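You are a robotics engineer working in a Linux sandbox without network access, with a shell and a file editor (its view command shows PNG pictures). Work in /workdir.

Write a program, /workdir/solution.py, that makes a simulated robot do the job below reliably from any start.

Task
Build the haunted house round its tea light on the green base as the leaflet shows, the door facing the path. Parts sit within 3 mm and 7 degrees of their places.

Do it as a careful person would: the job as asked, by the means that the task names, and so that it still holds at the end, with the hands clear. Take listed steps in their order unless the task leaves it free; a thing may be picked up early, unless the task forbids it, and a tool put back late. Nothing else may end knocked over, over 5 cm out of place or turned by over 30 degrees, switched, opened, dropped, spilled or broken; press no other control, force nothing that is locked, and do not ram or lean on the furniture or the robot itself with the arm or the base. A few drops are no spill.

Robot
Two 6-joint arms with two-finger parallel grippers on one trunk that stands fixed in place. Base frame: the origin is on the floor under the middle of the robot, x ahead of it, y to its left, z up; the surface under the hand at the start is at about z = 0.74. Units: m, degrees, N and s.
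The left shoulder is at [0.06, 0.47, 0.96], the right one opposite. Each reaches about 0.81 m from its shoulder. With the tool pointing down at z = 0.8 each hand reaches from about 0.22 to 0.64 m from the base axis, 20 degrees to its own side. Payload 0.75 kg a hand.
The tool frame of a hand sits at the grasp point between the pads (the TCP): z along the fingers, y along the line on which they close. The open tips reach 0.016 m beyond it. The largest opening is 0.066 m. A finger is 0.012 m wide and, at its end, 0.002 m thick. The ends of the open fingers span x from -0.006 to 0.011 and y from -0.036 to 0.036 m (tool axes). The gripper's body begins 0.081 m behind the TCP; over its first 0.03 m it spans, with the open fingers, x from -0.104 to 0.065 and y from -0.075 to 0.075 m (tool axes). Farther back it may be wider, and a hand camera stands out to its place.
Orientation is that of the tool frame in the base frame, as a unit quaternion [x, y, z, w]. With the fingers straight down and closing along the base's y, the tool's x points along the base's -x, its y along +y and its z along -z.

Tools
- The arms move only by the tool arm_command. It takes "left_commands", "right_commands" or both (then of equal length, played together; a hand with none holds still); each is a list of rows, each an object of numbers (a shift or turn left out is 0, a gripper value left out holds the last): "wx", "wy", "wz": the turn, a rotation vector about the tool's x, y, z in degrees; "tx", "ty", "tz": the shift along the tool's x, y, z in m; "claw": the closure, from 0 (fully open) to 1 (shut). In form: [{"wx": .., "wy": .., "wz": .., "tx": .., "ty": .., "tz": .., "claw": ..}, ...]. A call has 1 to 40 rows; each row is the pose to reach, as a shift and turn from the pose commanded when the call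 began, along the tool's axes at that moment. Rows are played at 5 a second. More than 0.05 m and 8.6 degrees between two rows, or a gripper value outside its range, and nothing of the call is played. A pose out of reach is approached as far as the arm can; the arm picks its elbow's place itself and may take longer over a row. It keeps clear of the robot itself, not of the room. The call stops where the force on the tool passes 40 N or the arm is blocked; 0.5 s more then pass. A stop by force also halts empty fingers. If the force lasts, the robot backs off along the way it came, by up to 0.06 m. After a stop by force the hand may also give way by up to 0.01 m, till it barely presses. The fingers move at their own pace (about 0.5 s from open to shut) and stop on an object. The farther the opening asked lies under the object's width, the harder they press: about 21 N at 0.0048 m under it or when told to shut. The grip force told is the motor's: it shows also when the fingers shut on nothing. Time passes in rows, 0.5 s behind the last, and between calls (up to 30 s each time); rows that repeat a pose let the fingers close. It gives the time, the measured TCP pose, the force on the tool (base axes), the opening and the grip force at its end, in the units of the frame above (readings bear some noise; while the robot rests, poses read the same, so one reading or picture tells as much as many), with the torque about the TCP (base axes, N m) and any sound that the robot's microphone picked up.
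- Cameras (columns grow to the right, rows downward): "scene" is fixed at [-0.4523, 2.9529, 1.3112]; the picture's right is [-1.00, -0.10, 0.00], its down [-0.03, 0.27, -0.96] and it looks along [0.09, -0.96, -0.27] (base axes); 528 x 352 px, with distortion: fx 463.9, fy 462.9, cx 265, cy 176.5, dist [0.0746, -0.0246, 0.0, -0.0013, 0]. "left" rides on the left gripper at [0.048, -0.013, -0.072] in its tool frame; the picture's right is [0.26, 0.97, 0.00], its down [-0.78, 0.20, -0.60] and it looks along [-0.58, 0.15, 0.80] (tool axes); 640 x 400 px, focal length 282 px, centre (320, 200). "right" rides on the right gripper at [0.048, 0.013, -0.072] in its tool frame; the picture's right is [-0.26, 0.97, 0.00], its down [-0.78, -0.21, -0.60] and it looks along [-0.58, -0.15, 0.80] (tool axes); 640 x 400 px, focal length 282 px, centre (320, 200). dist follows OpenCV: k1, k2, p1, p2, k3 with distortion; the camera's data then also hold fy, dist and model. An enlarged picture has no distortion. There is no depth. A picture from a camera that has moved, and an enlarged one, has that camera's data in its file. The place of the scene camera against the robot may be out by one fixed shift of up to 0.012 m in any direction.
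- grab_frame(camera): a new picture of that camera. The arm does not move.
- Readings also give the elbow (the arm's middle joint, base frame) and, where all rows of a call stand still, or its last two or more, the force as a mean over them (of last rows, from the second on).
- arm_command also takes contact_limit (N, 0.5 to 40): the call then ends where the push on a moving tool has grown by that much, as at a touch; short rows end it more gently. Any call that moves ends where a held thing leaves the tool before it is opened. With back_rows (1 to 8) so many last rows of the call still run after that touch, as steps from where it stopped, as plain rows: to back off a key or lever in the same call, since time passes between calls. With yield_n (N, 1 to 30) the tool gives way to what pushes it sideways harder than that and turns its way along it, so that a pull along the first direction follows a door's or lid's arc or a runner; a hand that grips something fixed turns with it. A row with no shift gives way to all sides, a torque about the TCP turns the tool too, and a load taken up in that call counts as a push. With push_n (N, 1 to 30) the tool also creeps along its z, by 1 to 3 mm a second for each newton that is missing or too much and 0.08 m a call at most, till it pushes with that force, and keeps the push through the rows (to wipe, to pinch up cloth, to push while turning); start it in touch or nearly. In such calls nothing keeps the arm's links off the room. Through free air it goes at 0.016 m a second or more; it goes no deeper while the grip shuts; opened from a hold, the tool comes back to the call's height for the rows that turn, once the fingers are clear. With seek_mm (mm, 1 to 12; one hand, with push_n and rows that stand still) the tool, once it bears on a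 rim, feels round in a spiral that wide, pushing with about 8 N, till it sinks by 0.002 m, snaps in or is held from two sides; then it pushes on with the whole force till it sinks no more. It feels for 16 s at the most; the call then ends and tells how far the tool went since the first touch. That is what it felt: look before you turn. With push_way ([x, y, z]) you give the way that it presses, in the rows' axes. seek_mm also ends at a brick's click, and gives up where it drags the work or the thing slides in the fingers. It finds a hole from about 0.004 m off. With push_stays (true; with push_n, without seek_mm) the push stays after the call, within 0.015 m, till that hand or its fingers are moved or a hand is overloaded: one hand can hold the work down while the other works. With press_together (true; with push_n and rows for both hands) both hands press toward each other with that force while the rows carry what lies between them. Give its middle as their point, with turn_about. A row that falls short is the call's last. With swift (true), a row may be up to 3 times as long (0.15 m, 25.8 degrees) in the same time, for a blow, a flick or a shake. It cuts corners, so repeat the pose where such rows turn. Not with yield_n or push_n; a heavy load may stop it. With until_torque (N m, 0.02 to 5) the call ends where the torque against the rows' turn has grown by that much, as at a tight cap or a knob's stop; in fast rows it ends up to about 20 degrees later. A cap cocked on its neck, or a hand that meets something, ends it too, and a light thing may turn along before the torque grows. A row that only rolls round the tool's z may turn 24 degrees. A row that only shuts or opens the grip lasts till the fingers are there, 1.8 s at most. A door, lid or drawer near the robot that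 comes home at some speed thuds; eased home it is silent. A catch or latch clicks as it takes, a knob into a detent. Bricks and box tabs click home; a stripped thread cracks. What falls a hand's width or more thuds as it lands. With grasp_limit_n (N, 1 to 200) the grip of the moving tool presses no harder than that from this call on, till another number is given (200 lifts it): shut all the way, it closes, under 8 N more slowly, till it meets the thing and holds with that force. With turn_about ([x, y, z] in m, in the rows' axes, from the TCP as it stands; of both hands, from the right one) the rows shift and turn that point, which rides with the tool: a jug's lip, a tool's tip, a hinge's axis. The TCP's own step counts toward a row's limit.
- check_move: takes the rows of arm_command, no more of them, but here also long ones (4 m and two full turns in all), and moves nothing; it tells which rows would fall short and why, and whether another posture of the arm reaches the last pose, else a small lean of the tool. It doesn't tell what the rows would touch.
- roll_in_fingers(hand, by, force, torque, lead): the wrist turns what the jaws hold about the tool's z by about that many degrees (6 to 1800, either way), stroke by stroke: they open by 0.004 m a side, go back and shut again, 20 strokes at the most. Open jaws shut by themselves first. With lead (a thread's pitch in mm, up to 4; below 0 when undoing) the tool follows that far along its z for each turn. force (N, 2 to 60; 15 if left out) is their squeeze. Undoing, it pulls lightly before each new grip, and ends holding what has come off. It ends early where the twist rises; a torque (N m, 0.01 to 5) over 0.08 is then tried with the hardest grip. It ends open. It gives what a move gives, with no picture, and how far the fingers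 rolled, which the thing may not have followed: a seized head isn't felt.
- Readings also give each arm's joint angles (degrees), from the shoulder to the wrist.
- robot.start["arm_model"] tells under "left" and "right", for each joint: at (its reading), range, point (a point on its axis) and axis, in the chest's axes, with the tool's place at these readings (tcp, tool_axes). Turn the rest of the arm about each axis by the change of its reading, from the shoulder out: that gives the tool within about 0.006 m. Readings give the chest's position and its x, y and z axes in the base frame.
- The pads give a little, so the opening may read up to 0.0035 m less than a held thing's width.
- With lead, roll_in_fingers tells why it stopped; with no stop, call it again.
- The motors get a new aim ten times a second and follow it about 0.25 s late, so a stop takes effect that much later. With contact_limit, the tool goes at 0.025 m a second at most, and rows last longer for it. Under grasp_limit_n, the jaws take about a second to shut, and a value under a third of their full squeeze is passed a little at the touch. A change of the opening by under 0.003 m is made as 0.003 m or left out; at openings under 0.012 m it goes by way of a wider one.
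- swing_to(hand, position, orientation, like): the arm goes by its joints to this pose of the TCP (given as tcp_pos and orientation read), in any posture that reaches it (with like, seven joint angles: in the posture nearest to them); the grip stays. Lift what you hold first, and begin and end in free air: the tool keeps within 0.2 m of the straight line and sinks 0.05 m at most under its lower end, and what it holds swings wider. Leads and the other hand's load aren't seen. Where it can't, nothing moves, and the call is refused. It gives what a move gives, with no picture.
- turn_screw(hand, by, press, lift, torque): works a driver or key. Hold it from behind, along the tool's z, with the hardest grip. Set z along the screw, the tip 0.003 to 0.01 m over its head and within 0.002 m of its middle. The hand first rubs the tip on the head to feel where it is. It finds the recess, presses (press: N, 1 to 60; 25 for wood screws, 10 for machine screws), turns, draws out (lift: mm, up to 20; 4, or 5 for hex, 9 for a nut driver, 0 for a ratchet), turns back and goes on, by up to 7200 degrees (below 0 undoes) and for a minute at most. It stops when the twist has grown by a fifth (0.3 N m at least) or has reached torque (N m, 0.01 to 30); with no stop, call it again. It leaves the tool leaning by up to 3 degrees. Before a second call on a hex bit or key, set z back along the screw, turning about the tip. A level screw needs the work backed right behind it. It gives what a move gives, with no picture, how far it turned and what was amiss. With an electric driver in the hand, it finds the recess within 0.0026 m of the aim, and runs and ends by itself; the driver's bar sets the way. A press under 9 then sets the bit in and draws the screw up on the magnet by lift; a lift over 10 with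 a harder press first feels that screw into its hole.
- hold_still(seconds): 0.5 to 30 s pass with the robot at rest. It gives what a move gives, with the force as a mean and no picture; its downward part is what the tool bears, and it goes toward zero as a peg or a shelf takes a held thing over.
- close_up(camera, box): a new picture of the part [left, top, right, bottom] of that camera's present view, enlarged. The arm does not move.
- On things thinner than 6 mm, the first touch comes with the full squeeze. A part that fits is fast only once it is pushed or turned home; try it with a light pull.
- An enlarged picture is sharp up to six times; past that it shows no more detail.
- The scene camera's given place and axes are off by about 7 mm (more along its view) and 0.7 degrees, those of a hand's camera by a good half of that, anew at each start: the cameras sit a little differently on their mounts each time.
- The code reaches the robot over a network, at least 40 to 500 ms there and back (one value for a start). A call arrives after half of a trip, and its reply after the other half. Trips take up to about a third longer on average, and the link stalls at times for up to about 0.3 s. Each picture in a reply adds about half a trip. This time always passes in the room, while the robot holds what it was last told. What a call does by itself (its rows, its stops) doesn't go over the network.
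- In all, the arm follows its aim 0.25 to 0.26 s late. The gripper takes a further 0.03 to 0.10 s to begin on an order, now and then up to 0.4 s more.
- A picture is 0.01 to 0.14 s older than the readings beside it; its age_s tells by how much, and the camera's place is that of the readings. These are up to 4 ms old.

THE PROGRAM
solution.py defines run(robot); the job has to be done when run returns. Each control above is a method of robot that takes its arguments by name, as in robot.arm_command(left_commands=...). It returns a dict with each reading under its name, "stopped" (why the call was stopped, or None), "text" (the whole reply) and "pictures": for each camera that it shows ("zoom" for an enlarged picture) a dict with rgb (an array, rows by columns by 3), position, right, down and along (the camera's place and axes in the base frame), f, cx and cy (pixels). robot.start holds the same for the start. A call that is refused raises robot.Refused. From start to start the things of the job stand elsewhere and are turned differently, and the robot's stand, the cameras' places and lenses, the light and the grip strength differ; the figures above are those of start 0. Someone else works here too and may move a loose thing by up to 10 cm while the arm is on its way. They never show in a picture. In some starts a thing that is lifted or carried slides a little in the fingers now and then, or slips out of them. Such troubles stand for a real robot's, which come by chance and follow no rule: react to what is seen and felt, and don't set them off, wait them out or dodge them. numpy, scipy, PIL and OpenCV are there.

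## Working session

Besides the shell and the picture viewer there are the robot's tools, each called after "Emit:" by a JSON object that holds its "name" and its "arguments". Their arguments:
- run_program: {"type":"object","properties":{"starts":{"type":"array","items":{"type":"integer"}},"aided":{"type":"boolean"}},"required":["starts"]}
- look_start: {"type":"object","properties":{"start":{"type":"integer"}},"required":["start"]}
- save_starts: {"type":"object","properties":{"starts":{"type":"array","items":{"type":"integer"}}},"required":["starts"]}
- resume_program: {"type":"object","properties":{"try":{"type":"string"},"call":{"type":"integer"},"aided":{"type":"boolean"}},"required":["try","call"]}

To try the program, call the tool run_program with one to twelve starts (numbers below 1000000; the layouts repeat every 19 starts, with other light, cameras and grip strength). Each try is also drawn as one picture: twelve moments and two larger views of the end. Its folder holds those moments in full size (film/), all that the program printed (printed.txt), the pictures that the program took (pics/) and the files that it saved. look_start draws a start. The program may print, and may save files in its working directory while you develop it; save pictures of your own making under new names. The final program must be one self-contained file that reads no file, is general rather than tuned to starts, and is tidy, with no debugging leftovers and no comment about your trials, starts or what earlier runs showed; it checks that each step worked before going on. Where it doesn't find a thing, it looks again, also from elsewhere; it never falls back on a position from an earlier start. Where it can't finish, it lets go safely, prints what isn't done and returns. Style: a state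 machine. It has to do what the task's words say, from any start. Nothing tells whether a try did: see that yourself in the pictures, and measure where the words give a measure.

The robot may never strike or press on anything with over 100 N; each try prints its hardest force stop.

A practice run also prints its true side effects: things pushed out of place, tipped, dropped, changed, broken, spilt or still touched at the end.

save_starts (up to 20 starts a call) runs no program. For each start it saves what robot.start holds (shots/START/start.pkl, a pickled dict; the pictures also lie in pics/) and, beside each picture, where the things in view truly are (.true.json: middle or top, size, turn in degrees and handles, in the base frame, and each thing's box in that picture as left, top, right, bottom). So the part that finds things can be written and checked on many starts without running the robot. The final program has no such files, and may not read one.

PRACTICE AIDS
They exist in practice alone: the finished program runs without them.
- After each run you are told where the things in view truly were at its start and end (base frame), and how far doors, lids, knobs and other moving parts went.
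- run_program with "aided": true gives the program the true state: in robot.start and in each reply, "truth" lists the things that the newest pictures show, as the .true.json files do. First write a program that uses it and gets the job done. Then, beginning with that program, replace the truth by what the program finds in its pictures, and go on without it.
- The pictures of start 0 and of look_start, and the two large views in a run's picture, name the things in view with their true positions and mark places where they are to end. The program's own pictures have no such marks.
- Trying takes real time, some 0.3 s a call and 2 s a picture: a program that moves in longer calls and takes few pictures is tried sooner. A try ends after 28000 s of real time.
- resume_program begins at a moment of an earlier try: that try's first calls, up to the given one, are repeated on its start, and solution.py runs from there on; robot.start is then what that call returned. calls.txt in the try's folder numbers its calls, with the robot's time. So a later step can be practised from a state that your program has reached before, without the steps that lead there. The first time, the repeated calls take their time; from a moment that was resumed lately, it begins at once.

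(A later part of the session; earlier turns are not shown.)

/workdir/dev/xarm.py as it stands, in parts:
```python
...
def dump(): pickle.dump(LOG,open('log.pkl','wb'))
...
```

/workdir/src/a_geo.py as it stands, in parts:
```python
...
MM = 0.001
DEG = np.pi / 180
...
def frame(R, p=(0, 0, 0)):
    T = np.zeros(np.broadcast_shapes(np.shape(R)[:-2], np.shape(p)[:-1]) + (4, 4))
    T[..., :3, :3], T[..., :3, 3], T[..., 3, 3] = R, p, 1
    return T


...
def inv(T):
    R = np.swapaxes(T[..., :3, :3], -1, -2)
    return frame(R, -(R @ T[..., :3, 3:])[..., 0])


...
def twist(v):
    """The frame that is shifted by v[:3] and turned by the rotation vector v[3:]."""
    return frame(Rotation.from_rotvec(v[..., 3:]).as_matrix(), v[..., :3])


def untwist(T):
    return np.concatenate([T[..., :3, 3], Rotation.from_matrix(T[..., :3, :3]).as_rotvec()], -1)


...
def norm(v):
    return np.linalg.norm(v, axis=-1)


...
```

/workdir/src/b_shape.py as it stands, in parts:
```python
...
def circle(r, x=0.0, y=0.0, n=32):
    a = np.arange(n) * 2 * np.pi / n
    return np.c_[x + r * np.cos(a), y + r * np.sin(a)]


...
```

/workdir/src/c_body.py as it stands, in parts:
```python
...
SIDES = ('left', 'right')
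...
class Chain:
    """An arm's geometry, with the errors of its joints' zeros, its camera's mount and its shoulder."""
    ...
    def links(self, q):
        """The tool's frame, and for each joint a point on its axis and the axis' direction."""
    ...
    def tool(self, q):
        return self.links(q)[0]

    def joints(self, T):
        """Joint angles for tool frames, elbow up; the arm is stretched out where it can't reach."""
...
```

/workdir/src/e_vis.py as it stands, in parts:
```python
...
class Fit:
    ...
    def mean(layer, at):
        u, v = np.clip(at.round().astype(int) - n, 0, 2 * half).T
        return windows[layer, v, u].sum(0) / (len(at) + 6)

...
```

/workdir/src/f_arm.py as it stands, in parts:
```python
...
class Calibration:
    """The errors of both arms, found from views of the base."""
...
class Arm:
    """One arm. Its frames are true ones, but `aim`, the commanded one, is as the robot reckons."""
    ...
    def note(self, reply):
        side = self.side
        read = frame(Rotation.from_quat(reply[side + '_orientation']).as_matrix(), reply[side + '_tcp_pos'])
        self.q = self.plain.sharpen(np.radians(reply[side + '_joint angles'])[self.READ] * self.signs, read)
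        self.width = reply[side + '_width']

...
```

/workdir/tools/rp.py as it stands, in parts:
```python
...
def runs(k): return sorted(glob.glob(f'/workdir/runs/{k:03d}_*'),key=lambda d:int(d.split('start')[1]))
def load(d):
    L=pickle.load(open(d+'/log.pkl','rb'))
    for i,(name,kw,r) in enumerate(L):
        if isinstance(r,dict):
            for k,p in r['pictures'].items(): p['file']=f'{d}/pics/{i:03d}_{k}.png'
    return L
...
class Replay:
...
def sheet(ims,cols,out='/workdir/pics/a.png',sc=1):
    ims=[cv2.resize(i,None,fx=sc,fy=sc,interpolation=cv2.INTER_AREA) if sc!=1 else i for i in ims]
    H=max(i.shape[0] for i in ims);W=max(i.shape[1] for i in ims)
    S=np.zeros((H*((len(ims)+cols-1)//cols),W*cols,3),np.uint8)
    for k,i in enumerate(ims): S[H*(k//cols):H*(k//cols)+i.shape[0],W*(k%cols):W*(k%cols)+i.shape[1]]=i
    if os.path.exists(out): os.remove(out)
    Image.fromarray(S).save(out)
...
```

View /workdir/runs/020_start22/film.png

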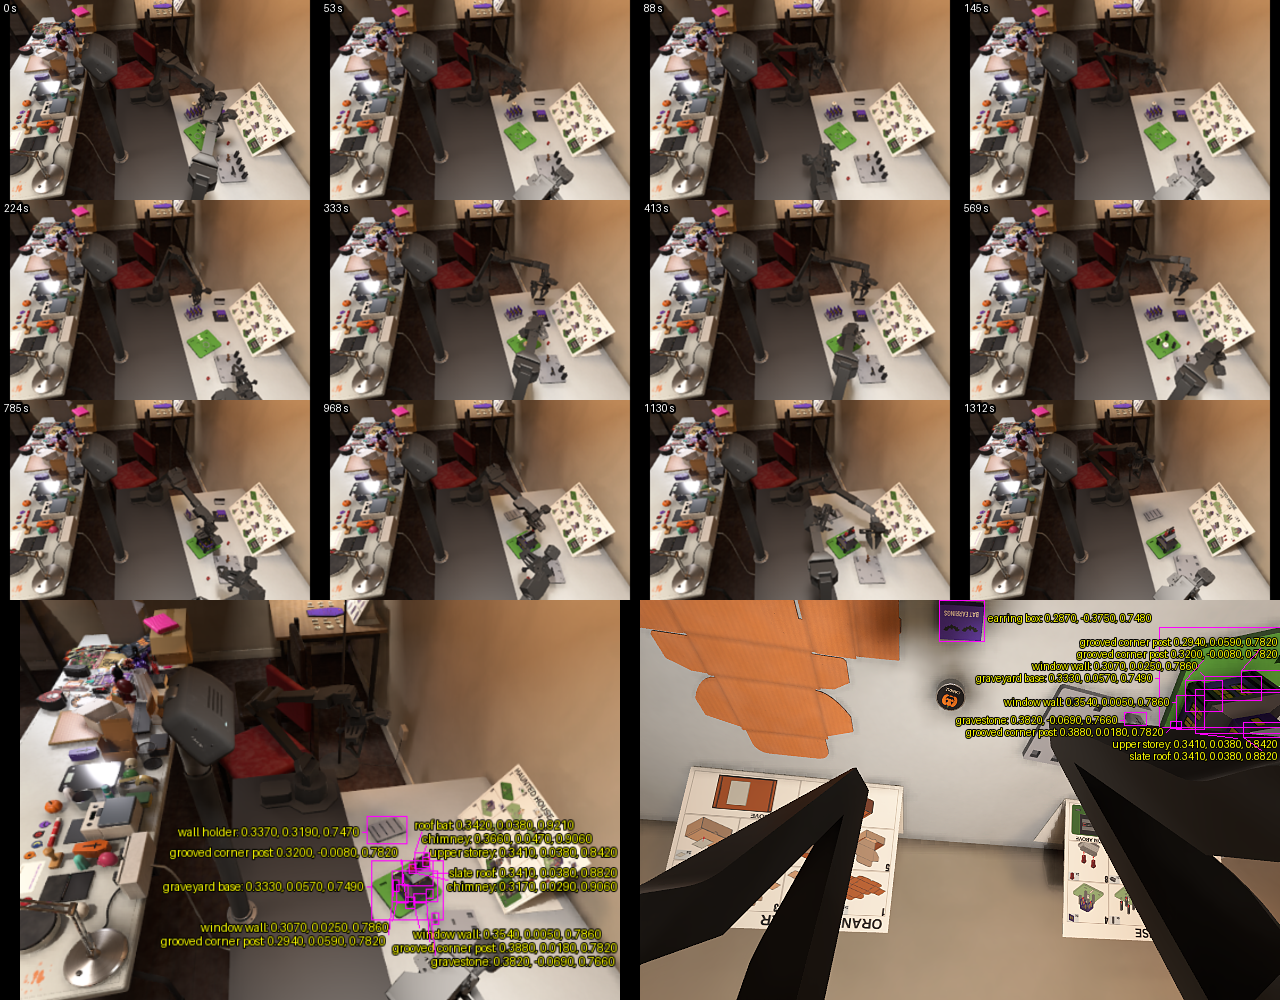

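```bash
cd /workdir; head -150 runs/020_start22/trace.txt | cut -c1-170
```

```text
   0 == survey t=0 cpu=0
  18 == find_base t=30 cpu=1
  18 == calibrate t=30 cpu=2
  18    study left True
  18    study left False
  18    study left True
  18    study left True
  18    study right True
  18    study right False
  18    study right True
  18    study right False
  20    study left False
  22    study left True
  25    study left True
  27    study left True
  29    study left True
  31    study left True
  34    study right True
  36    study right True
  38    study right False
  40    study right True
  42    study right True
  44    study right True
  45 == search t=122 cpu=5
  45    cand leaflet [622 130 743] l1 s0.85 w14.6 t0.22 | [611 -652 744] l1 s0.78 w6.6 t0.16 | [627 181 742] l1 s0.57 w0.9 t0.39
  45    cand wall holder [340 316 739] l0 s0.81 w6.8 t0.95 | [341 292 753] l1 s0.56 w0.2 t0.77 | [328 -604 740] l0 s0.47 w-1.6 t0.99
  45    cand post holder [439 -128 739] l0 s0.79 w10.3 t0.84 | [926 312 740] l0 s0.39 w-1.6 t0.76 | [870 8 740] l0 s0.32 w-4.4 t0.71
  45    cand upper storey [536 273 740] l0 s0.82 w7.4 t0.94 | [772 30 789] l115 s0.81 w1.4 t0.00 | [853 8 789] l115 s0.57 w0.3 t0.77
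  45    cand roof [584 421 739] l0 s0.87 w8.1 t0.92 | [417 591 768] l124 s0.53 w-0.3 t0.31 | [154 241 779] l90 s0.50 w-0.6 t0.94
  45    cand tea light [373 425 740] l0 s0.80 w2.1 t0.68 | [384 -375 765] l132 s0.70 w1.4 t0.21 | [829 -610 764] l132 s0.57 w0.1 t0.67
  47       match l0 s0.95 n120 w4.4 t0.65
  47       match l131 s0.58 n98 w0.3 t0.33
  47    confirm tea light True [373.6 424.7 740.1] -5 l0
  47    cand chimney [497 31 740] l0 s0.81 w4.8 t0.90 | [286 -176 740] l0 s0.79 w3.5 t0.93 | [519 16 746] l86 s0.55 w0.1 t0.91
  49       match l1 s0.83 n118 w3.0 t0.79
  49       match l86 s0.49 n110 w-0.6 t0.70
  49       match l180 s0.38 n121 w-1.9 t0.58
  49    confirm chimney True [497.8 29.1 737.6] 37 l1
  49    cand chimney [286 -176 740] l0 s0.79 w3.5 t0.93 | [233 562 746] l86 s0.57 w0.1 t0.90 | [230 550 746] l86 s0.52 w-0.2 t0.89
  51       match l1 s0.88 n121 w3.6 t0.78
  51       match l86 s0.46 n119 w-0.9 t0.45
  51       match l180 s0.53 n110 w-0.2 t0.69
  51    confirm chimney True [286.6 -177.9 736.7] 100 l1
  51 == choose t=154 cpu=29
  51 == approach t=154 cpu=44 base left cost 0.00 tilt 0 w 55+5 at [329.7 124.9 740.0] 114 to [340.0 60.0 740.0]
  54    fit base: s0.99 n372 d[0.4 -0.5 0.5][-0.0 0.0 0.0]
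  54    refit base True [330.0 125.4 740.5] 113.9 lean 0.0
  54 == grasp t=182 cpu=44
  60    homed [0.25 -0.38 3.06] in 3
  61 == drag t=191 cpu=44 width 54.8
  64 == release t=205 cpu=44
  67 == check t=210 cpu=44
  68    fit base: s0.99 n404 d[0.7 -0.6 0.4][-0.0 0.0 -0.3]
  68    refit base True [339.4 61.5 740.4] -157.6 lean 0.0
  68 == choose t=210 cpu=44
  68 == approach t=210 cpu=45 tea light left cost 0.24 tilt 0 w 37+11 at [373.6 424.7 740.1] -5 to [347.1 43.0 754.4]
  71    fit tea light: s0.92 n104 d[0.1 -0.1 0.4][-0.3 -0.1 -0.4]
  71    refit tea light True [373.6 424.6 740.4] -5.1 lean 0.5
  71 == grasp t=217 cpu=46
  77    homed [-0.30 -0.12 3.00] in 3
  78 == carry t=227 cpu=46 width 34.8
  81 == aim t=235 cpu=46 width 34.8
  83    fit tea light: s0.94 n126 d[0.6 0.1 -0.1][0.2 -0.2 0.0]
  83    fit base: s0.97 n553 d[0.0 -0.0 -0.3][-0.1 0.0 0.0]
  83 == insert t=235 cpu=46
  87    homed [-0.10 0.33 0.95] in 3
  88    push [-0.0 -0.0 -10.4] -> [0.18 -0.30 -6.45]
  89    push [0.0 0.0 3.1] -> [0.22 -0.43 -6.55]
  89 == release t=243 cpu=46
  92 == check t=249 cpu=46
  94    fit base: s0.98 n606 d[-0.2 -0.0 0.1][-0.0 0.0 -0.0]
  94    fit tea light: s0.96 n98 d[-0.2 0.4 0.7][0.7 0.0 -0.2]
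  94    gauge 11
  94 == choose t=249 cpu=46
  94 == approach t=249 cpu=48 post right cost 0.12 tilt 30 w 16+11 at [502.2 -67.2 743.5] -95 to [366.6 90.0 744.2]
  98    fit post holder: s0.82 n378 d[1.0 0.2 0.7][-0.0 -0.1 -0.0]
  98    refit post holder True [439.1 -129.2 740.2] -94.8 lean 0.1
  98 == grasp t=267 cpu=48
 103    homed [-0.26 0.58 2.82] in 2
 104 == carry t=276 cpu=48 width 15.1
 107 == aim t=282 cpu=48 width 15.1
 109    fit post: s0.85 n216 d[-0.9 -0.5 -0.2][-0.5 0.3 0.2]
 109    fit base: s0.98 n554 d[0.3 1.0 -0.5][0.1 -0.0 -0.0]
 109 == insert t=282 cpu=48
 113    homed [-0.08 -0.42 0.49] in 3
 114    push [-0.0 -0.0 -16.0] -> [-0.03 0.44 -12.49]
 115    push [0.0 0.0 3.0] -> [0.14 0.52 -12.45]
 115 == release t=291 cpu=48
 118 == check t=295 cpu=49
 120    fit base: s0.97 n756 d[-0.2 0.1 0.2][-0.0 0.1 0.0]
 120    fit post: s0.85 n209 d[-0.1 -0.2 0.3][-0.1 0.1 0.1]
 120    gauge 11
 120 == choose t=295 cpu=49
 120 == approach t=295 cpu=50 post right cost 0.04 tilt 20 w 16+11 at [498.8 -112.1 744.1] -95 to [394.2 22.4 743.7]
 124    fit post holder: s0.81 n612 d[1.4 -1.4 0.3][-0.0 0.2 -0.2]
 124    refit post holder True [437.6 -130.5 740.5] -95.0 lean 0.1
 124 == grasp t=310 cpu=50
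 130    homed [-0.51 -0.25 2.11] in 2
 131 == carry t=321 cpu=50 width 15.1
 135 == aim t=335 cpu=50 width 15.1
 137    fit post: s0.83 n221 d[0.6 1.2 0.6][1.1 -0.1 0.3]
 137    fit base: s0.92 n738 d[0.1 0.0 0.5][0.1 0.1 0.1]
 137 == insert t=335 cpu=51
 144    homed [-0.18 -0.02 0.73] in 6
 145    push [-0.0 -0.0 -16.2] -> [2.51 3.02 -2.99]
 146    push [0.0 0.0 12.5] -> [1.32 1.20 -3.43]
 147 SETBACK the post did not go in
 147 == carry t=350 cpu=51 width 15.1
 150 == aim t=355 cpu=51 width 15.1
 152    fit post: s0.46 n220 d[-2.5 0.7 -0.5][0.5 1.8 1.3]
 152    fit base: s0.92 n751 d[-0.5 -0.3 0.0][0.0 -0.1 0.1]
 152    slid s0.82 n213 d[2.3 0.5 -0.6][0.4 -1.9 0.7]
 152    fit post: s0.82 n215 d[0.1 0.2 0.3][0.1 -0.1 0.0]
 152    fit base: s0.93 n749 d[-0.5 -0.3 -0.0][0.0 -0.1 0.1]
 152 == insert t=355 cpu=51
 156    homed [0.29 0.11 1.20] in 3
 157    push [-0.0 -0.0 -16.7] -> [3.58 6.08 -2.40]
 158    push [0.0 0.0 13.1] -> [2.63 4.39 -2.32]
 159 SETBACK the post did not go in
 159 == carry t=366 cpu=51 width 15.1
 162 == aim t=372 cpu=51 width 15.1
 164    fit post: s0.83 n220 d[-0.0 -0.1 0.2][-0.3 -0.1 -0.2]
 164    fit base: s0.92 n733 d[0.1 0.3 0.3][0.0 0.0 0.1]
 164 == insert t=372 cpu=51
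 174    homed [-0.21 0.02 -0.30] in 9
 175    push [-0.0 -0.0 -15.2] -> [3.05 6.01 -2.51]
 176    push [0.0 0.0 13.0] -> [1.79 3.92 -2.53]
 177 SETBACK the post did not go in
 177 == carry t=388 cpu=51 width 15.1
 180 == aim t=393 cpu=51 width 15.1
 182    fit post: s0.81 n224 d[-0.1 -0.2 -0.0][-0.3 0.1 0.0]
 182    fit base: s0.91 n735 d[0.0 -0.2 -0.0][0.0 -0.0 -0.0]
 182 == insert t=393 cpu=51
 187    homed [-0.09 -0.05 0.02] in 4
 188    push [-0.0 -0.0 -15.5] -> [2.25 1.55 -3.61]
 189    push [-0.0 -0.0 -11.9] -> [8.85 5.21 -4.24]
 190    push [0.0 0.0 23.1] -> [1.10 -1.54 -10.91]
 191 SETBACK the post did not go in
 191 == carry t=407 cpu=51 width 15.1
 194 == aim t=412 cpu=51 width 15.1
 196    fit post: s0.49 n220 d[1.0 -0.6 -0.3][-0.2 -0.7 0.3]
 196    fit base: s0.31 n730 d[0.2 0.1 0.2][0.6 -0.1 0.2]
 196    slid s0.86 n217 d[-3.0 0.1 0.2][0.5 2.8 -0.3]
 196    fit base: s0.42 n549 d[1.0 2.1 0.4][1.0 0.3 -1.1]
 196    refit base True [332.6 53.8 740.2] -159.0 lean 0.1
 196    fit post: s0.86 n220 d[0.1 0.3 0.2][0.2 -0.1 -0.0]
 196    fit base: s0.93 n664 d[0.4 1.1 0.0][0.0 0.0 0.0]
 196 == insert t=412 cpu=52
 202    homed [0.10 0.17 -0.63] in 5
 203    push [-0.0 -0.0 -14.9] -> [2.99 1.64 -3.65]
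```

```bash
cd /workdir; for n in 22 25; do echo $n; grep -E "== approach|== insert|homed|push|SETBACK" runs/020_start$n/trace.txt | awk '/approach/{p=0; split($0,a,"cpu="); name=substr(a[2],index(a[2]," ")); sub(/ at .*/,"",name)} /insert/{p=1; printf "\n%s %s:", $1, name; next} p&&/homed/{printf " H%s%s %s %s in%s",$1,$3,$4,$5,$7} p&&/push/{ if ($5 ~ /^-/) printf " > %s %s %s",$7,$8,$9} /did not/{printf " FAIL"}' | cut -c1-200; done
```

```text
22

83  tea light left cost 0.24 tilt 0 w 37+11: H87[-0.10 0.33 0.95] in3 > [0.18 -0.30 -6.45]
109  post right cost 0.12 tilt 30 w 16+11: H113[-0.08 -0.42 0.49] in3 > [-0.03 0.44 -12.49]
137  post right cost 0.04 tilt 20 w 16+11: H144[-0.18 -0.02 0.73] in6 > [2.51 3.02 -2.99] FAIL
152  post right cost 0.04 tilt 20 w 16+11: H156[0.29 0.11 1.20] in3 > [3.58 6.08 -2.40] FAIL
164  post right cost 0.04 tilt 20 w 16+11: H174[-0.21 0.02 -0.30] in9 > [3.05 6.01 -2.51] FAIL
182  post right cost 0.04 tilt 20 w 16+11: H187[-0.09 -0.05 0.02] in4 > [2.25 1.55 -3.61] > [8.85 5.21 -4.24] FAIL
196  post right cost 0.04 tilt 20 w 16+11: H202[0.10 0.17 -0.63] in5 > [2.99 1.64 -3.65] > [5.69 3.31 -12.44]
229  post right cost 0.01 tilt 10 w 16+11: H233[-0.01 -0.38 0.17] in3 > [0.61 3.45 -3.19] FAIL
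241  post right cost 0.01 tilt 10 w 16+11: H251[-0.26 0.46 1.16] in9 > [0.75 2.79 -2.32] FAIL
259  post right cost 0.01 tilt 10 w 16+11: H263[-0.11 0.06 0.64] in3 > [1.67 2.00 -3.91] > [2.67 2.76 -12.77]
304  post right cost 0.00 tilt 0 w 16+11: H309[0.30 0.18 0.34] in4 > [3.65 5.83 -2.52] FAIL
316  post right cost 0.00 tilt 0 w 16+11: H325[-0.07 0.39 -0.10] in8 > [0.93 2.19 -10.30] > [0.86 2.43 -12.31]
354  window wall left cost 0.06 tilt 20 w 5+11: H358[-0.16 -0.39 0.59] in3 > [0.72 -1.06 -15.31] > [0.29 -0.70 -31.62] > [0.11 -1.00 -48.43] > [-0.46 0.30 -65.95] > [-0.23 -0.43 -68.34]
386  window wall left cost 0.00 tilt 0 w 5+11: H395[0.02 0.02 0.01] in8 > [1.06 -3.15 -12.90] > [0.33 -0.07 -30.90] > [-0.41 -0.35 -47.59] > [0.42 0.06 -65.47] > [0.85 -0.21 -68.78]
421  window wall left cost 0.00 tilt 0 w 5+11: H426[-0.00 0.11 0.40] in4 > [-0.45 -0.32 -16.29] > [0.21 -0.48 -32.98] > [-0.15 0.15 -49.97] > [0.20 0.39 -67.26] > [0.30 0.70 -68.86]
452  door wall left cost 0.02 tilt 10 w 5+11: H461[0.26 -0.13 -0.40] in8 > [1.59 -1.30 -12.47] > [0.44 -0.03 -29.68] > [-0.54 0.07 -46.58] > [-0.36 0.68 -63.99] > [0.69 -1.21 -68.08]
492  upper storey left cost 0.00 tilt 0 w 44+11: H502[-0.32 -0.41 -0.23] in9 > [0.48 -1.82 -5.42] > [1.29 -2.21 -7.62]
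524  roof left cost 0.00 tilt 0 w 20+11: H530[0.14 0.36 0.30] in5 > [1.75 -1.62 -6.78] > [2.46 -2.29 -8.67]
553  chimney left cost 0.04 tilt 20 w 15+11: H560[0.02 0.39 -0.15] in6 > [3.03 -4.21 -3.42] FAIL
567  chimney left cost 0.04 tilt 20 w 15+11: H571[0.36 0.06 1.61] in3 > [0.49 0.28 -11.29] > [1.57 -0.33 -12.08]
593  chimney right cost 0.04 tilt 20 w 15+11: H599[0.14 0.39 0.52] in5 > [1.02 5.20 -5.42] > [2.89 8.52 -5.59] FAIL
607  chimney right cost 0.04 tilt 20 w 15+11: H613[0.07 -0.10 -0.76] in5 > [-0.21 0.32 -12.19]
639  bat right cost 0.09 tilt 30 w 8+11: H643[-0.30 0.08 0.97] in3 > [1.69 0.69 -12.58]
672  tree left cost 0.31 tilt 50 w 8+11: H676[0.18 -0.04 0.71] in3 > [-0.32 0.38 -11.99]
733  gravestone right cost 0.11 tilt 20 w 8+11: H741[-0.22 -0.08 0.12] in7 > [2.59 0.93 -5.14] > [3.75 2.16 -14.08]
25

79  tea light left cost 0.23 tilt 0 w 37+11: H89[1.59 0.23 0.46] in9 > [2.56 -0.85 -1.95] > [3.86 -2.89 -2.57] FAIL
96  tea light left cost 0.23 tilt 0 w 37+11: H106[-0.26 0.39 -0.02] in9 > [0.75 -0.11 -2.62] > [0.81 -0.25 -6.44]
129  post right cost 0.07 tilt 20 w 16+11: H139[-0.15 -0.22 -0.05] in9 > [1.23 3.20 -4.27] > [1.51 4.10 -12.45]
161  post right cost 0.01 tilt 10 w 16+11: H165[-0.29 -0.07 1.36] in3 > [-0.21 0.40 -10.75] > [-0.02 0.91 -12.95]
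188  post right cost 0.01 tilt 10 w 16+11: H197[-0.01 -0.14 0.58] in8 > [3.87 4.15 -1.40] FAIL
204  post right cost 0.01 tilt 10 w 16+11: H208[0.32 -0.29 1.03] in3 > [3.85 2.82 -2.75] FAIL
215  post right cost 0.01 tilt 10 w 16+11: H220[-0.42 -0.08 -0.16] in4 > [2.38 2.21 -3.34] FAIL
228  post right cost 0.01 tilt 10 w 16+11: H238[0.49 -0.37 -0.44] in9 > [1.63 0.05 -3.68] > [3.51 1.46 -12.25]
262  post right cost 0.00 tilt 0 w 16+11: H269[-0.16 -0.05 -0.15] in6 > [0.08 1.41 -11.16] > [0.83 2.10 -11.33]
292  window wall left cost 0.01 tilt 10 w 5+11: H299[-0.02 -0.23 -0.19] in6 > [2.85 -6.38 -3.46] FAIL
306  window wall left cost 0.01 tilt 10 w 5+11: H316[0.23 -0.01 -0.17] in9 > [1.73 -0.18 -15.23] > [0.64 -0.51 -31.33] > [-0.04 -1.44 -48.34] > [0.14 1.17 -66.04] > [1.32 0.51 -68.62]
344  window wall left cost 0.00 tilt 0 w 5+11: H350[0.00 0.15 0.63] in5 > [1.14 -1.33 -12.26] > [0.88 -1.12 -27.27] > [0.48 0.27 -42.86] > [0.67 0.66 -61.76] > [0.82 0.84 -70.05]
378  window wall left cost 0.00 tilt 0 w 5+11: H383[-0.20 -0.11 -0.29] in4 > [1.02 -2.21 -14.69] > [0.68 -1.63 -29.69] > [0.18 -0.25 -47.00] > [0.12 -0.22 -63.91] > [0.61 -0.97 -67.31]
410  door wall left cost 0.04 tilt 20 w 5+11: H414[0.07 -0.43 0.05] in3 > [0.44 -2.03 -13.67] > [-1.05 0.20 -30.70] > [-0.77 0.55 -48.05] > [-0.29 0.49 -65.89] > [0.70 -0.04 -68.80]
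440  upper storey left cost 0.33 tilt 20 w 58+8: H450[0.41 0.73 -0.72] in9 > [1.90 -1.55 -6.42] > [2.25 -2.80 -8.21]
472  roof left cost 0.01 tilt 10 w 20+11: H475[-0.15 0.20 1.65] in2 > [2.36 -3.60 -3.49] > [3.20 -4.97 -4.14] FAIL
484  roof left cost 0.01 tilt 10 w 20+11: H492[0.03 -0.43 0.21] in7 > [0.59 -0.77 -6.28] > [1.93 -1.75 -8.55]
515  chimney right cost 0.07 tilt 20 w 15+11: H523[-0.38 0.21 -0.49] in7 > [-0.09 0.05 -9.54] > [0.21 0.83 -12.89]
548  chimney right cost 0.09 tilt 30 w 15+11: H558[-0.01 -0.46 -0.14] in9 > [1.34 2.35 -11.25] > [3.14 3.15 -12.02]
```

```bash
cd /workdir/tools; cat > lagv.py <<'E'
from rp import *
import f_arm as M
from f_arm import *
def states(d):
    """per call: side, kind, aim joints, q"""
    R=Replay(d); cal=Calibration(); arms={s:Arm(R,s,cal) for s in SIDES}; out={}
    for i,(n,kw,r) in enumerate(R.L):
        if isinstance(r,str) or not i: continue
        if n=='swing_to':
            a=arms[kw['hand']]; a.aim=frame(Rotation.from_quat(kw['orientation']).as_matrix(),kw['position']); a.note(r); out[i]=(a.side,'swing',a.plain.joints(a.aim),a.q,a.aim,None,r)
        if n=='arm_command':
            s='left' if 'left_commands' in kw else 'right'; a=arms[s]; rows=kw[s+'_commands']
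            V=np.array([[w.get(k,0) for k in('tx','ty','tz','wx','wy','wz')] for w in rows])*np.r_[1,1,1,DEG,DEG,DEG]
            aims=a.aim@twist(V); a.aim=aims[-1]; a.note(r); out[i]=(s,'turn' if np.abs(V[:,3:]).max()>1e-7 else 'shift',a.plain.joints(a.aim),a.q,a.aim,aims,r)
    return out
if __name__=='__main__':
    S=states(sys.argv[1]); pa=pq=None
    for i in range(int(sys.argv[2]),int(sys.argv[3])+1):
        if i in S:
            s,k,aj,q,aim,aims,r=S[i]; c=Chain(s)
            if pa is not None: print(i,s[0],k,0 if aims is None else len(aims),'daim',(aj-pa)/DEG,'dq',(q-pq)/DEG,'lag',(q-aj)/DEG,'dp',(c.tool(q)-c.tool(pq))[:3,3]*1000,'F',r[s+'_contact_force'])
            else: print(i,'q',q/DEG)
            pa,pq=aj,q
E
python lagv.py ../runs/020_start22 107 115; python lagv.py ../runs/020_start22 135 158
```

```text
107 q [  67.32   50.59   54.8   -22.43   55.7  -120.55]
110 r turn 6 daim [ 0.1   1.53  0.81 -0.9  -0.75  1.27] dq [ 0.27  1.38  0.26 -1.01 -1.06  1.32] lag [-0.03  0.46  0.01 -0.02  0.15  0.13] dp [ -1.    0.4 -14.6] F [0.8, 2.2, 0.9]
111 r shift 1 daim [-0.37  0.32  0.47 -0.1  -0.87 -0.01] dq [-0.05  0.19  0.54 -0.15 -0.83  0.18] lag [ 0.29  0.33  0.08 -0.06  0.19  0.32] dp [ 0.1 -0.3 -4.5] F [1.8, 0.9, 2.3]
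112 r shift 1 daim [-0.14  0.22  0.15 -0.06 -0.39  0.03] dq [-0.19  0.31  0.11  0.09 -0.43 -0.19] lag [0.24 0.42 0.04 0.09 0.14 0.1 ] dp [ 1.3 -0.6 -3.7] F [0.3, 1.8, 1.8]
113 r shift 1 daim [ 0.47  0.12 -0.02 -0.19  0.08  0.56] dq [ 0.09  0.16 -0.01 -0.27  0.02  0.49] lag [-0.14  0.45  0.05  0.01  0.08  0.03] dp [-0.3 -0.1 -1.4] F [0.4, 0.2, 1.5]
114 r shift 6 daim [-0.    1.37  0.53 -0.6  -1.73  0.98] dq [ 0.06  1.11  0.54 -0.78 -1.67  1.06] lag [-0.07  0.19  0.06 -0.17  0.15  0.11] dp [ -0.    0.5 -13. ] F [0.0, 0.0, 4.3]
115 r shift 2 daim [ 0.   -0.27 -0.08  0.11  0.32 -0.18] dq [ 0.05  0.08 -0.14 -0.16  0.12 -0.02] lag [-0.02  0.54  0.   -0.44 -0.05  0.27] dp [0.  0.2 0. ] F [0.5, -0.9, 5.6]
135 q [  59.51   43.6    64.89  -11.67   56.28 -133.01]
138 r turn 10 daim [-0.51  0.79  2.46  0.07 -3.32  1.12] dq [-0.34  0.68  1.86  0.29 -3.26  0.51] lag [ 0.08  0.44 -0.1   0.22  0.23 -0.45] dp [  1.1  -0.8 -15.1] F [0.6, 1.5, 1.5]
139 r shift 1 daim [ 0.35  0.58 -0.18 -0.18 -0.33  0.51] dq [ 0.13  0.52  0.05 -0.24 -0.42  0.58] lag [-0.14  0.38  0.13  0.16  0.15 -0.37] dp [-0.7  0.5 -5.2] F [0.8, 1.1, 0.8]
140 r shift 1 daim [ 0.    0.3  -0.03 -0.04 -0.26  0.07] dq [ 0.09  0.45 -0.12 -0.26 -0.11  0.37] lag [-0.05  0.53  0.04 -0.05  0.3  -0.08] dp [-0.2  0.2 -3.7] F [0.7, 0.0, 0.9]
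141 r shift 1 daim [-0.27  0.16 -0.11  0.09 -0.1  -0.3 ] dq [-0.04  0.21  0.14  0.14 -0.14 -0.19] lag [0.17 0.58 0.29 0.   0.27 0.04] dp [-0.4 -0.7 -2.9] F [-2.1, -2.7, 0.8]
142 r shift 1 daim [-0.07 -0.25 -0.2   0.1   0.42 -0.2 ] dq [-0.1   0.08 -0.1  -0.02  0.09 -0.22] lag [ 0.14  0.9   0.39 -0.11 -0.07  0.02] dp [ 1.  -0.6 -0.3] F [-1.6, -1.5, 0.5]
143 r shift 1 daim [ 0.3   0.17 -0.29 -0.08  0.18  0.31] dq [ 0.07 -0.05 -0.02 -0.11  0.18  0.22] lag [-0.08  0.69  0.67 -0.14 -0.07 -0.07] dp [-0.5 -0.1  0.5] F [-4.1, -5.1, 0.6]
144 r shift 1 daim [ 0.05  0.29 -0.71  0.05  0.42 -0.05] dq [ 0.02  0.14 -0.57  0.16  0.32 -0.24] lag [-0.11  0.53  0.81 -0.03 -0.17 -0.26] dp [0.4 1.6 1.5] F [-4.0, -5.2, 0.3]
145 r shift 6 daim [-0.    1.37  0.71 -0.33 -2.03  0.54] dq [ 0.01  0.62 -0.25 -0.43 -0.97  0.34] lag [-0.1  -0.22 -0.15 -0.13  0.89 -0.47] dp [ 2.2  2.4 -3.8] F [-2.7, -5.8, 10.3]
146 r shift 2 daim [-0.   -1.06 -0.53  0.26  1.56 -0.42] dq [ 0.    0.01 -0.05  0.12  0.53  0.02] lag [-0.1   0.86  0.34 -0.27 -0.14 -0.03] dp [-0.9 -1.3 -0.4] F [-0.7, -2.7, 0.6]
147 r turn 7 daim [-0.   -3.76 -1.77  0.56  3.86 -1.4 ] dq [ 0.02 -1.58 -1.62  0.64  4.   -1.27] lag [-0.08  3.03  0.49 -0.19  0.01  0.09] dp [-1.2 -1.3 21.9] F [0.8, -0.9, -2.5]
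148 r turn 5 daim [-0.    0.09 -0.72  0.15  1.52 -0.45] dq [-0.02 -0.06 -0.56  0.14  1.35 -0.13] lag [-0.1   2.88  0.65 -0.19 -0.16  0.41] dp [-0.6 -1.6  2.7] F [-0.1, 0.9, -2.4]
149 r turn 5 daim [-0.   -0.04 -0.59  0.13  1.36 -0.12] dq [ 0.   -0.16 -0.33  0.32  1.17 -0.4 ] lag [-0.1   2.76  0.91 -0.   -0.35  0.14] dp [-1.5 -1.5  2.5] F [0.0, -0.9, -2.7]
150 r turn 4 daim [-0.36 -0.96  3.53 -0.3  -4.52  0.86] dq [-0.18 -0.67  2.12 -0.02 -3.67  0.73] lag [ 0.08  3.05 -0.51  0.27  0.5   0.01] dp [ 2.   2.3 -2.5] F [4.8, 6.2, -1.1]
153 r turn 10 daim [ 0.66  2.31  2.86 -2.26 -4.66  3.12] dq [ 0.52 -0.24  3.46 -2.55 -4.88  3.08] lag [-0.06  0.5   0.09 -0.02  0.28 -0.02] dp [ -0.6   0.1 -12. ] F [0.1, -0.4, 0.6]
154 r shift 1 daim [-0.29  0.79 -1.08  0.17  0.22 -0.43] dq [-0.1   0.95 -0.74  0.25  0.36 -0.6 ] lag [ 0.13  0.66  0.44  0.07  0.42 -0.2 ] dp [ 0.7  0.1 -5.9] F [-3.0, -4.1, -0.1]
155 r shift 1 daim [ 0.26  0.36 -0.47 -0.08  0.16  0.28] dq [ 0.01  0.28 -0.4  -0.03 -0.04  0.01] lag [-0.13  0.58  0.51  0.12  0.22 -0.46] dp [ 0.8  1.4 -0.5] F [-2.5, -5.7, -0.3]
156 r shift 1 daim [-0.07  0.25 -0.12  0.   -0.14 -0.04] dq [-0.02  0.18 -0.03 -0.02 -0.15  0.02] lag [-0.08  0.51  0.59  0.1   0.22 -0.4 ] dp [ 0.3  0.1 -1.5] F [-3.2, -5.2, 0.4]
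157 r shift 6 daim [-0.    1.45  0.67 -0.43 -2.06  0.66] dq [ 0.05  0.63 -0.15 -0.53 -1.74  0.54] lag [-0.04 -0.3  -0.23  0.    0.54 -0.53] dp [ 2.6  4.5 -3.7] F [-2.3, -2.6, 8.5]
158 r shift 2 daim [-0.   -1.15 -0.51  0.34  1.61 -0.52] dq [ 0.03 -0.05 -0.02  0.01  0.51  0.09] lag [-0.01  0.8   0.26 -0.32 -0.57  0.08] dp [-0.8 -1.2  0.1] F [0.7, -0.3, 6.2]
```

```bash
cd /workdir/tools; cat > lag2.py <<'E'
from lagv import *
rows=[]
for d in runs(20):
    S=states(d); prev={}
    for i,(s,k,aj,q,aim,aims,r) in S.items():
        if s in prev and k!='swing':
            pa,pq,pt=prev[s]; c=Chain(s); T,P,A=c.links(q)
            rows.append(dict(d=d,i=i,s=s,k=k,n=len(aims),da=(aj-pa)/DEG,dq=(q-pq)/DEG,lag=(q-aj)/DEG,plag=(pq-pa)/DEG,q=q/DEG,dt=r['time_s']-pt,F=np.array(r[s+'_contact_force']),
               r1=norm(P[2,:2]-P[0,:2]),r2=norm(P[3,:2]-P[0,:2]),r3=norm(T[:2,3]-P[0,:2])))
        prev[s]=(aj,q,r['time_s'])
pickle.dump(rows,open('/tmp/rows.pkl','wb'))
im=np.full((6*150,4*320,3),255,np.uint8)
for j in range(6):
  lo,hi={1:(-.5,3.5),2:(-.6,1.3)}.get(j,(-.7,.7))
  for c,(s,k) in enumerate([('left','shift'),('right','shift'),('left','turn'),('right','turn')]):
    o=np.array([c*320,j*150]); cv2.rectangle(im,tuple(o),tuple(o+[319,149]),(0,0,0)); y0=int(149-(0-lo)/(hi-lo)*149); cv2.line(im,tuple(o+[0,y0]),tuple(o+[319,y0]),(200,200,200)); cv2.line(im,tuple(o+[160,0]),tuple(o+[160,149]),(200,200,200))
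    cv2.putText(im,f'j{j} {s} {k} {lo}..{hi}',tuple(o+[3,12]),0,.4,(0,0,0))
    for r in rows:
        if r['s']==s and r['k']==k and (k=='turn' or r['n']==1):
            x=160+np.clip(r['dq'][j]*(150 if k=='shift' else 15),-158,158); y=149-np.clip((r['lag'][j]-lo)/(hi-lo),0,1)*149
            cv2.circle(im,tuple(o+[int(x),int(y)]),1,(255,0,0) if '22' in r['d'][-3:] else (0,0,255),-1)
sheet([im],1)
E
python lag2.py
```

```text
(no output)
```

View /workdir/pics/a.png

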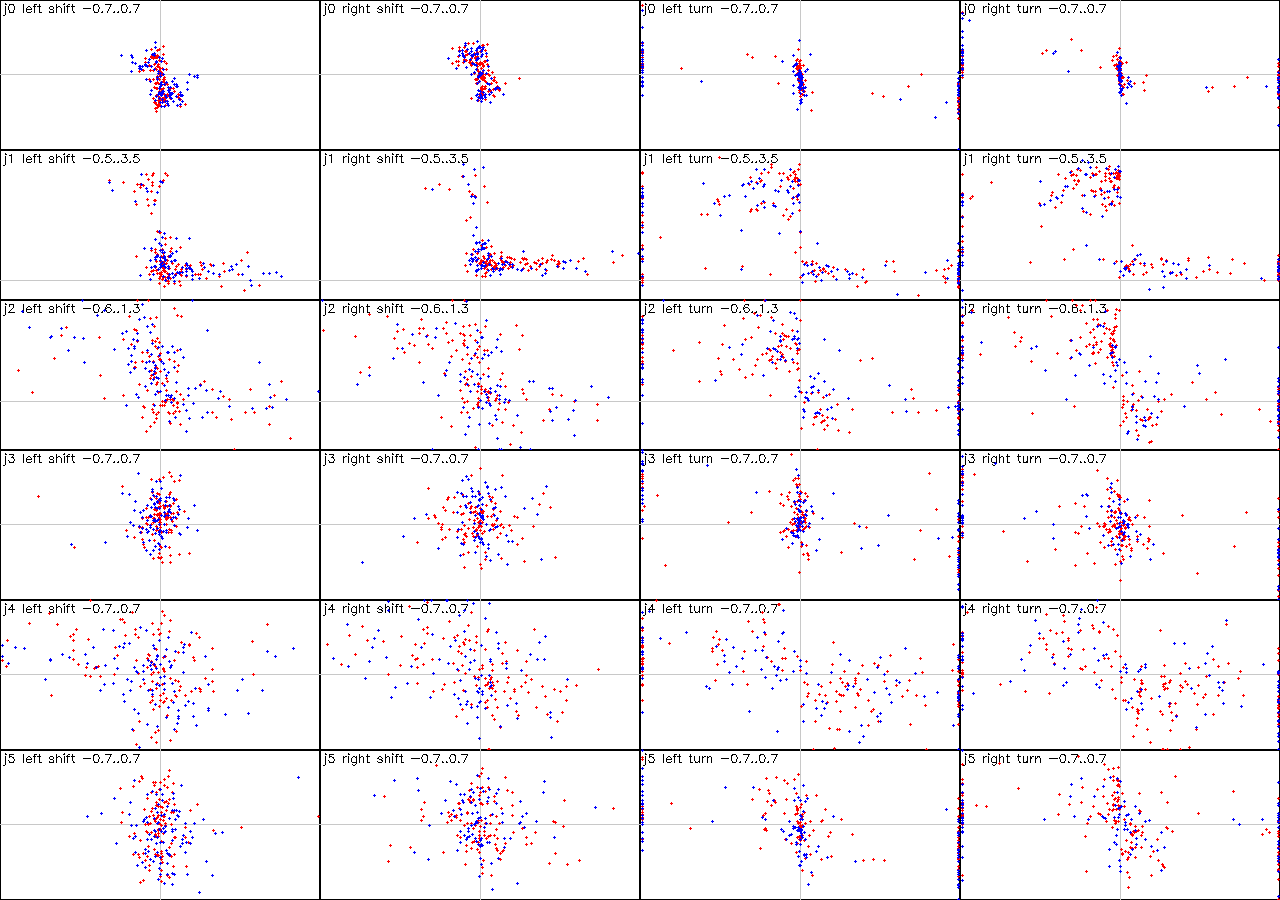

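```bash
cd /workdir/tools; cat > lag3.py <<'E'
from lagv import *
D=[];E=[]
for d in runs(20):
    R=Replay(d); cal=Calibration(); arms={s:Arm(R,s,cal) for s in SIDES}; last={}
    for i,(n,kw,r) in enumerate(R.L):
        if isinstance(r,str) or not i: continue
        if n in('swing_to','arm_command'):
            s=kw.get('hand') or ('left' if 'left_commands' in kw else 'right'); a=arms[s]; a.note(r); raw=np.radians(r[s+'_joint angles'])[a.READ]*a.signs
            read=frame(Rotation.from_quat(r[s+'_orientation']).as_matrix(),r[s+'_tcp_pos'])
            D.append(untwist(inv(a.plain.tool(raw))@read)/np.r_[MM,MM,MM,DEG,DEG,DEG]); last[s]=(i,raw,read)
            if len(D)<3: print(r[s+'_joint angles'],r[s+'_orientation'],r[s+'_tcp_pos'])
        elif kw['camera'] in last and last[kw['camera']][0]==i-1:
            s=kw['camera']; a=arms[s]; data=list(r['pictures'].values())[0]
            u,_,vt=np.linalg.svd(np.c_[data['right'],data['down'],data['along']]); T=frame(u@vt,data['position']-a.skew)@inv(a.plain.mount)
            E.append(np.r_[untwist(inv(T)@a.plain.tool(last[s][1])),untwist(inv(T)@last[s][2])]/np.tile(np.r_[MM,MM,MM,DEG,DEG,DEG],2))
np.set_printoptions(precision=3)
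print('joints vs read',np.mean(D,0),np.std(D,0)); print('cam vs joints | read',np.mean(E,0),np.std(E,0))
rows=pickle.load(open('/tmp/rows.pkl','rb'))
# change of lag in quiet shift calls
X=np.array([r['lag']-r['plag'] for r in rows if r['k']=='shift' and r['n']==1 and np.abs(r['da']).max()<0.25]); print(len(X),X.std(0)); print(np.corrcoef(X.T))
X=np.array([r['dq'] for r in rows if r['k']=='shift' and np.abs(r['da']).max()<0.001]); print('grip only',len(X),X.std(0)); print(np.corrcoef(X.T))
E
python lag3.py
```

```text
[31.1, -41.0, 0.0, 117.0, -4.3, 91.6, 6.9] [0.202, 0.972, 0.0, 0.116] [0.2238, 0.389, 1.1038]
[31.3, -41.1, 0.0, 116.9, -4.5, 92.1, 6.9] [-0.205, 0.972, -0.003, 0.113] [0.2221, -0.3899, 1.1039]
joints vs read [-0.071  0.014 -0.194 -0.002 -0.045 -0.003] [0.271 0.26  0.284 0.062 0.059 0.076]
cam vs joints | read [ 0.103  0.058  0.14  -0.019  0.031 -0.006  0.02   0.09  -0.054 -0.018 -0.016 -0.011] [0.329 0.285 0.311 0.07  0.073 0.062 0.229 0.233 0.201 0.078 0.08  0.063]
185 [0.062 0.117 0.141 0.165 0.213 0.178]
[[ 1.    -0.027  0.109 -0.41  -0.071  0.428]
 [-0.027  1.    -0.369 -0.096  0.32   0.01 ]
 [ 0.109 -0.369  1.    -0.131 -0.625  0.14 ]
 [-0.41  -0.096 -0.131  1.     0.186 -0.751]
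 [-0.071  0.32  -0.625  0.186  1.    -0.165]
 [ 0.428  0.01   0.14  -0.751 -0.165  1.   ]]
grip only 153 [0.052 0.119 0.145 0.179 0.229 0.19 ]
[[ 1.    -0.053  0.053 -0.507 -0.062  0.423]
 [-0.053  1.    -0.397 -0.096  0.366  0.008]
 [ 0.053 -0.397  1.    -0.139 -0.644  0.142]
 [-0.507 -0.096 -0.139  1.     0.204 -0.765]
 [-0.062  0.366 -0.644  0.204  1.    -0.174]
 [ 0.423  0.008  0.142 -0.765 -0.174  1.   ]]
```

```bash
cd /workdir/tools; cat > lag4.py <<'E'
from lagv import *
for d in runs(20)[:1]:
    S=states(d); L=load(d); prev={}; k=0
    for i,(s,kk,aj,q,aim,aims,r) in S.items():
        if s in prev and kk=='shift' and np.abs(aj-prev[s][0]).max()<1e-6 and r[s+'_width']>0.012 and r[s+'_grip_force']<5 and prev[s][2][s+'_grip_force']<5:
            c=Chain(s); p=prev[s][2]; k+=1
            if k<22: print(i,i-prev[s][3],s[0],'dt %.1f'%(r['time_s']-p['time_s']),'dJ',(np.array(r[s+'_joint angles'])-p[s+'_joint angles'])[[0,1,3,4,5,6]],'dP',(np.array(r[s+'_tcp_pos'])-p[s+'_tcp_pos'])*1000,'dR',untwist(inv(c.tool(prev[s][1]))@c.tool(q))[3:]/DEG,'dq',(q-prev[s][1])/DEG)
        prev[s]=(aj,q,r,i)
    # the resting arm's readings
    for i in range(110,120): r=L[i][2]; print(i,r.get('left_joint angles'),r.get('left_orientation'),r.get('left_tcp_pos'),'|',r.get('right_joint angles'),r.get('right_orientation'))
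E
python lag4.py
```

```text
55 2 l dt 1.3 dJ [ 0.   0.   0.1 -0.1  0.   0. ] dP [-0.1  0.5 -0.4] dR [ 0.11  0.02 -0.  ] dq [ 0.01  0.03  0.04  0.07  0.03 -0.03]
67 1 l dt 1.2 dJ [ 0.   0.  -0.2  0.   0.5  0. ] dP [-0.2  0.   1.6] dR [0.06 0.1  0.  ] dq [-0.   -0.13 -0.12 -0.05  0.35  0.02]
72 2 l dt 1.5 dJ [0.  0.1 0.  0.  0.  0. ] dP [-0.5 -0.2 -0.7] dR [ 0.    0.11 -0.11] dq [-0.04  0.09  0.05 -0.02 -0.03 -0.14]
92 1 l dt 1.2 dJ [ 0.  -0.1 -0.1  0.1  0.2  0. ] dP [-0.4 -0.5  0.9] dR [ 0.1  -0.06  0.  ] dq [-0.03 -0.08 -0.05 -0.12  0.08  0.02]
99 2 r dt 1.5 dJ [ 0.   0.1 -0.1 -0.2  0.   0.4] dP [ 0.9 -0.1  0.2] dR [-0.17  0.26  0.31] dq [ 0.03  0.15 -0.24 -0.35  0.18  0.5 ]
118 1 r dt 1.2 dJ [ 0.1 -0.1 -0.1  0.   0.   0. ] dP [0.1 0.5 1.2] dR [0.22 0.03 0.05] dq [-0.03 -0.12  0.    0.14 -0.11 -0.09]
125 2 r dt 1.5 dJ [0. 0. 0. 0. 0. 0.] dP [ 0.  -0.2 -0.9] dR [ 0.07 -0.09  0.02] dq [-0.01  0.12 -0.05 -0.02  0.05 -0.  ]
208 1 r dt 1.2 dJ [ 0.  -0.2 -0.1  0.4 -0.1 -0.4] dP [-0.4  1.4  2.6] dR [ 0.45  0.16 -0.02] dq [ 0.03 -0.27  0.03  0.21 -0.23 -0.2 ]
213 2 r dt 1.7 dJ [-0.1  0.2 -0.1  0.   0.1  0. ] dP [ 0.  -0.3 -1.2] dR [-0.22  0.26 -0.01] dq [-0.01  0.32 -0.32 -0.03  0.34 -0.02]
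222 1 l dt 0.9 dJ [ 0.  -0.2  0.   0.   0.   0. ] dP [-0.2 -0.1  1.1] dR [-0.15  0.02  0.13] dq [-0.05 -0.15 -0.02  0.07 -0.01 -0.01]
225 1 l dt 0.9 dJ [ 0.   0.  -0.1  0.   0.   0. ] dP [ 0.1 -0.1  0.4] dR [-0.06 -0.05  0.13] dq [-0.   -0.04 -0.02 -0.01 -0.03  0.08]
269 1 r dt 1.1 dJ [ 0.  -0.1  0.   0.3  0.  -0.4] dP [-0.7  0.6  0.8] dR [ 0.16 -0.11 -0.33] dq [ 0.03 -0.03 -0.1   0.19  0.07 -0.39]
275 1 l dt 0.9 dJ [ 0.  -0.1 -0.1  0.   0.   0. ] dP [ 0.1 -0.1  0.5] dR [-0.07 -0.08  0.04] dq [ 0.01 -0.06 -0.   -0.04 -0.05  0.  ]
277 1 r dt 1.0 dJ [ 0.1  0.1 -0.1  0.   0.   0. ] dP [0.  0.1 0.2] dR [ 0.  0. -0.] dq [ 0.    0.04 -0.1  -0.    0.07 -0.  ]
280 1 l dt 0.9 dJ [ 0.  -0.1 -0.1  0.   0.1  0. ] dP [0.  0.  0.5] dR [-0.14 -0.16  0.08] dq [ 0.03 -0.16  0.14 -0.06 -0.18  0.09]
282 1 r dt 1.0 dJ [0. 0. 0. 0. 0. 0.] dP [0.  0.1 0.1] dR [ 0.  0. -0.] dq [ 0.    0.05 -0.1  -0.    0.06 -0.  ]
284 1 l dt 1.0 dJ [0. 0. 0. 0. 0. 0.] dP [0.1 0.  0.5] dR [-0.15 -0.01  0.04] dq [-0.01 -0.08 -0.02  0.06 -0.07 -0.02]
286 1 r dt 0.9 dJ [ 0.   0.1 -0.1  0.   0.   0. ] dP [-0.1  0.1  0.1] dR [ 0.  0. -0.] dq [ 0.01  0.05 -0.11 -0.    0.06  0.01]
288 1 l dt 0.9 dJ [0.  0.  0.  0.1 0.  0. ] dP [0.1 0.  0.5] dR [-0.15 -0.01  0.04] dq [-0.01 -0.07 -0.03  0.06 -0.06 -0.02]
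289 3 r dt 5.3 dJ [ 0.   0.1 -0.2  0.   0.1 -0.1] dP [-0.1  0.4  0.2] dR [-0.01  0.11 -0.11] dq [ 0.06  0.09 -0.21 -0.1   0.05 -0.08]
293 2 r dt 1.5 dJ [-0.2  0.2  0.   0.2  0.   0. ] dP [-0.2 -0.8 -1.4] dR [0.24 0.07 0.33] dq [-0.14  0.06  0.17  0.23 -0.1   0.1 ]
110 [19.1, 11.8, 0.0, 80.2, 26.4, 96.6, -49.7] [0.556, 0.796, -0.24, -0.01] [0.4, 0.2591, 1.0543] | [67.6, 51.9, 0.0, 55.2, -23.4, 54.5, -119.2] [0.96, 0.147, 0.232, -0.061]
111 [19.1, 11.8, 0.0, 80.2, 26.4, 96.6, -49.7] [0.556, 0.796, -0.24, -0.01] [0.3996, 0.259, 1.0543] | [67.5, 52.2, 0.0, 55.5, -23.5, 53.8, -119.2] [0.959, 0.148, 0.232, -0.062]
112 [19.1, 11.7, 0.0, 80.2, 26.4, 96.6, -49.7] [0.556, 0.796, -0.24, -0.01] [0.3996, 0.259, 1.0544] | [67.4, 52.6, 0.0, 55.5, -23.6, 53.5, -119.2] [0.959, 0.149, 0.231, -0.062]
113 [19.1, 11.7, 0.0, 80.2, 26.4, 96.6, -49.7] [0.556, 0.796, -0.24, -0.01] [0.3995, 0.259, 1.0545] | [67.4, 52.6, 0.0, 55.7, -23.7, 53.3, -118.8] [0.96, 0.147, 0.232, -0.061]
114 [19.1, 11.7, 0.0, 80.2, 26.4, 96.6, -49.7] [0.556, 0.796, -0.24, -0.01] [0.3995, 0.259, 1.0546] | [67.5, 53.8, 0.0, 56.1, -24.5, 51.8, -117.8] [0.959, 0.147, 0.234, -0.062]
115 [19.1, 11.7, 0.0, 80.2, 26.4, 96.6, -49.7] [0.556, 0.796, -0.24, -0.01] [0.3995, 0.259, 1.0547] | [67.5, 53.8, 0.0, 56.1, -24.6, 51.8, -117.8] [0.959, 0.148, 0.235, -0.061]
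116 [19.1, 11.7, 0.0, 80.2, 26.4, 96.6, -49.7] [0.556, 0.796, -0.239, -0.01] [0.3994, 0.259, 1.0548] | [67.5, 53.8, 0.0, 56.1, -24.5, 51.8, -117.8] [0.959, 0.147, 0.233, -0.061]
117 [19.1, 11.7, 0.0, 80.2, 26.4, 96.6, -49.7] [0.556, 0.796, -0.239, -0.01] [0.3995, 0.2591, 1.0551] | [67.5, 50.6, 0.0, 54.2, -22.5, 57.4, -121.2] [0.96, 0.151, 0.228, -0.055]
118 [19.1, 11.6, 0.0, 80.2, 26.4, 96.6, -49.7] [0.556, 0.796, -0.239, -0.009] [0.3995, 0.2591, 1.0552] | [67.6, 50.5, 0.0, 54.1, -22.5, 57.4, -121.2] [0.96, 0.151, 0.228, -0.057]
119 None None None | None None
```

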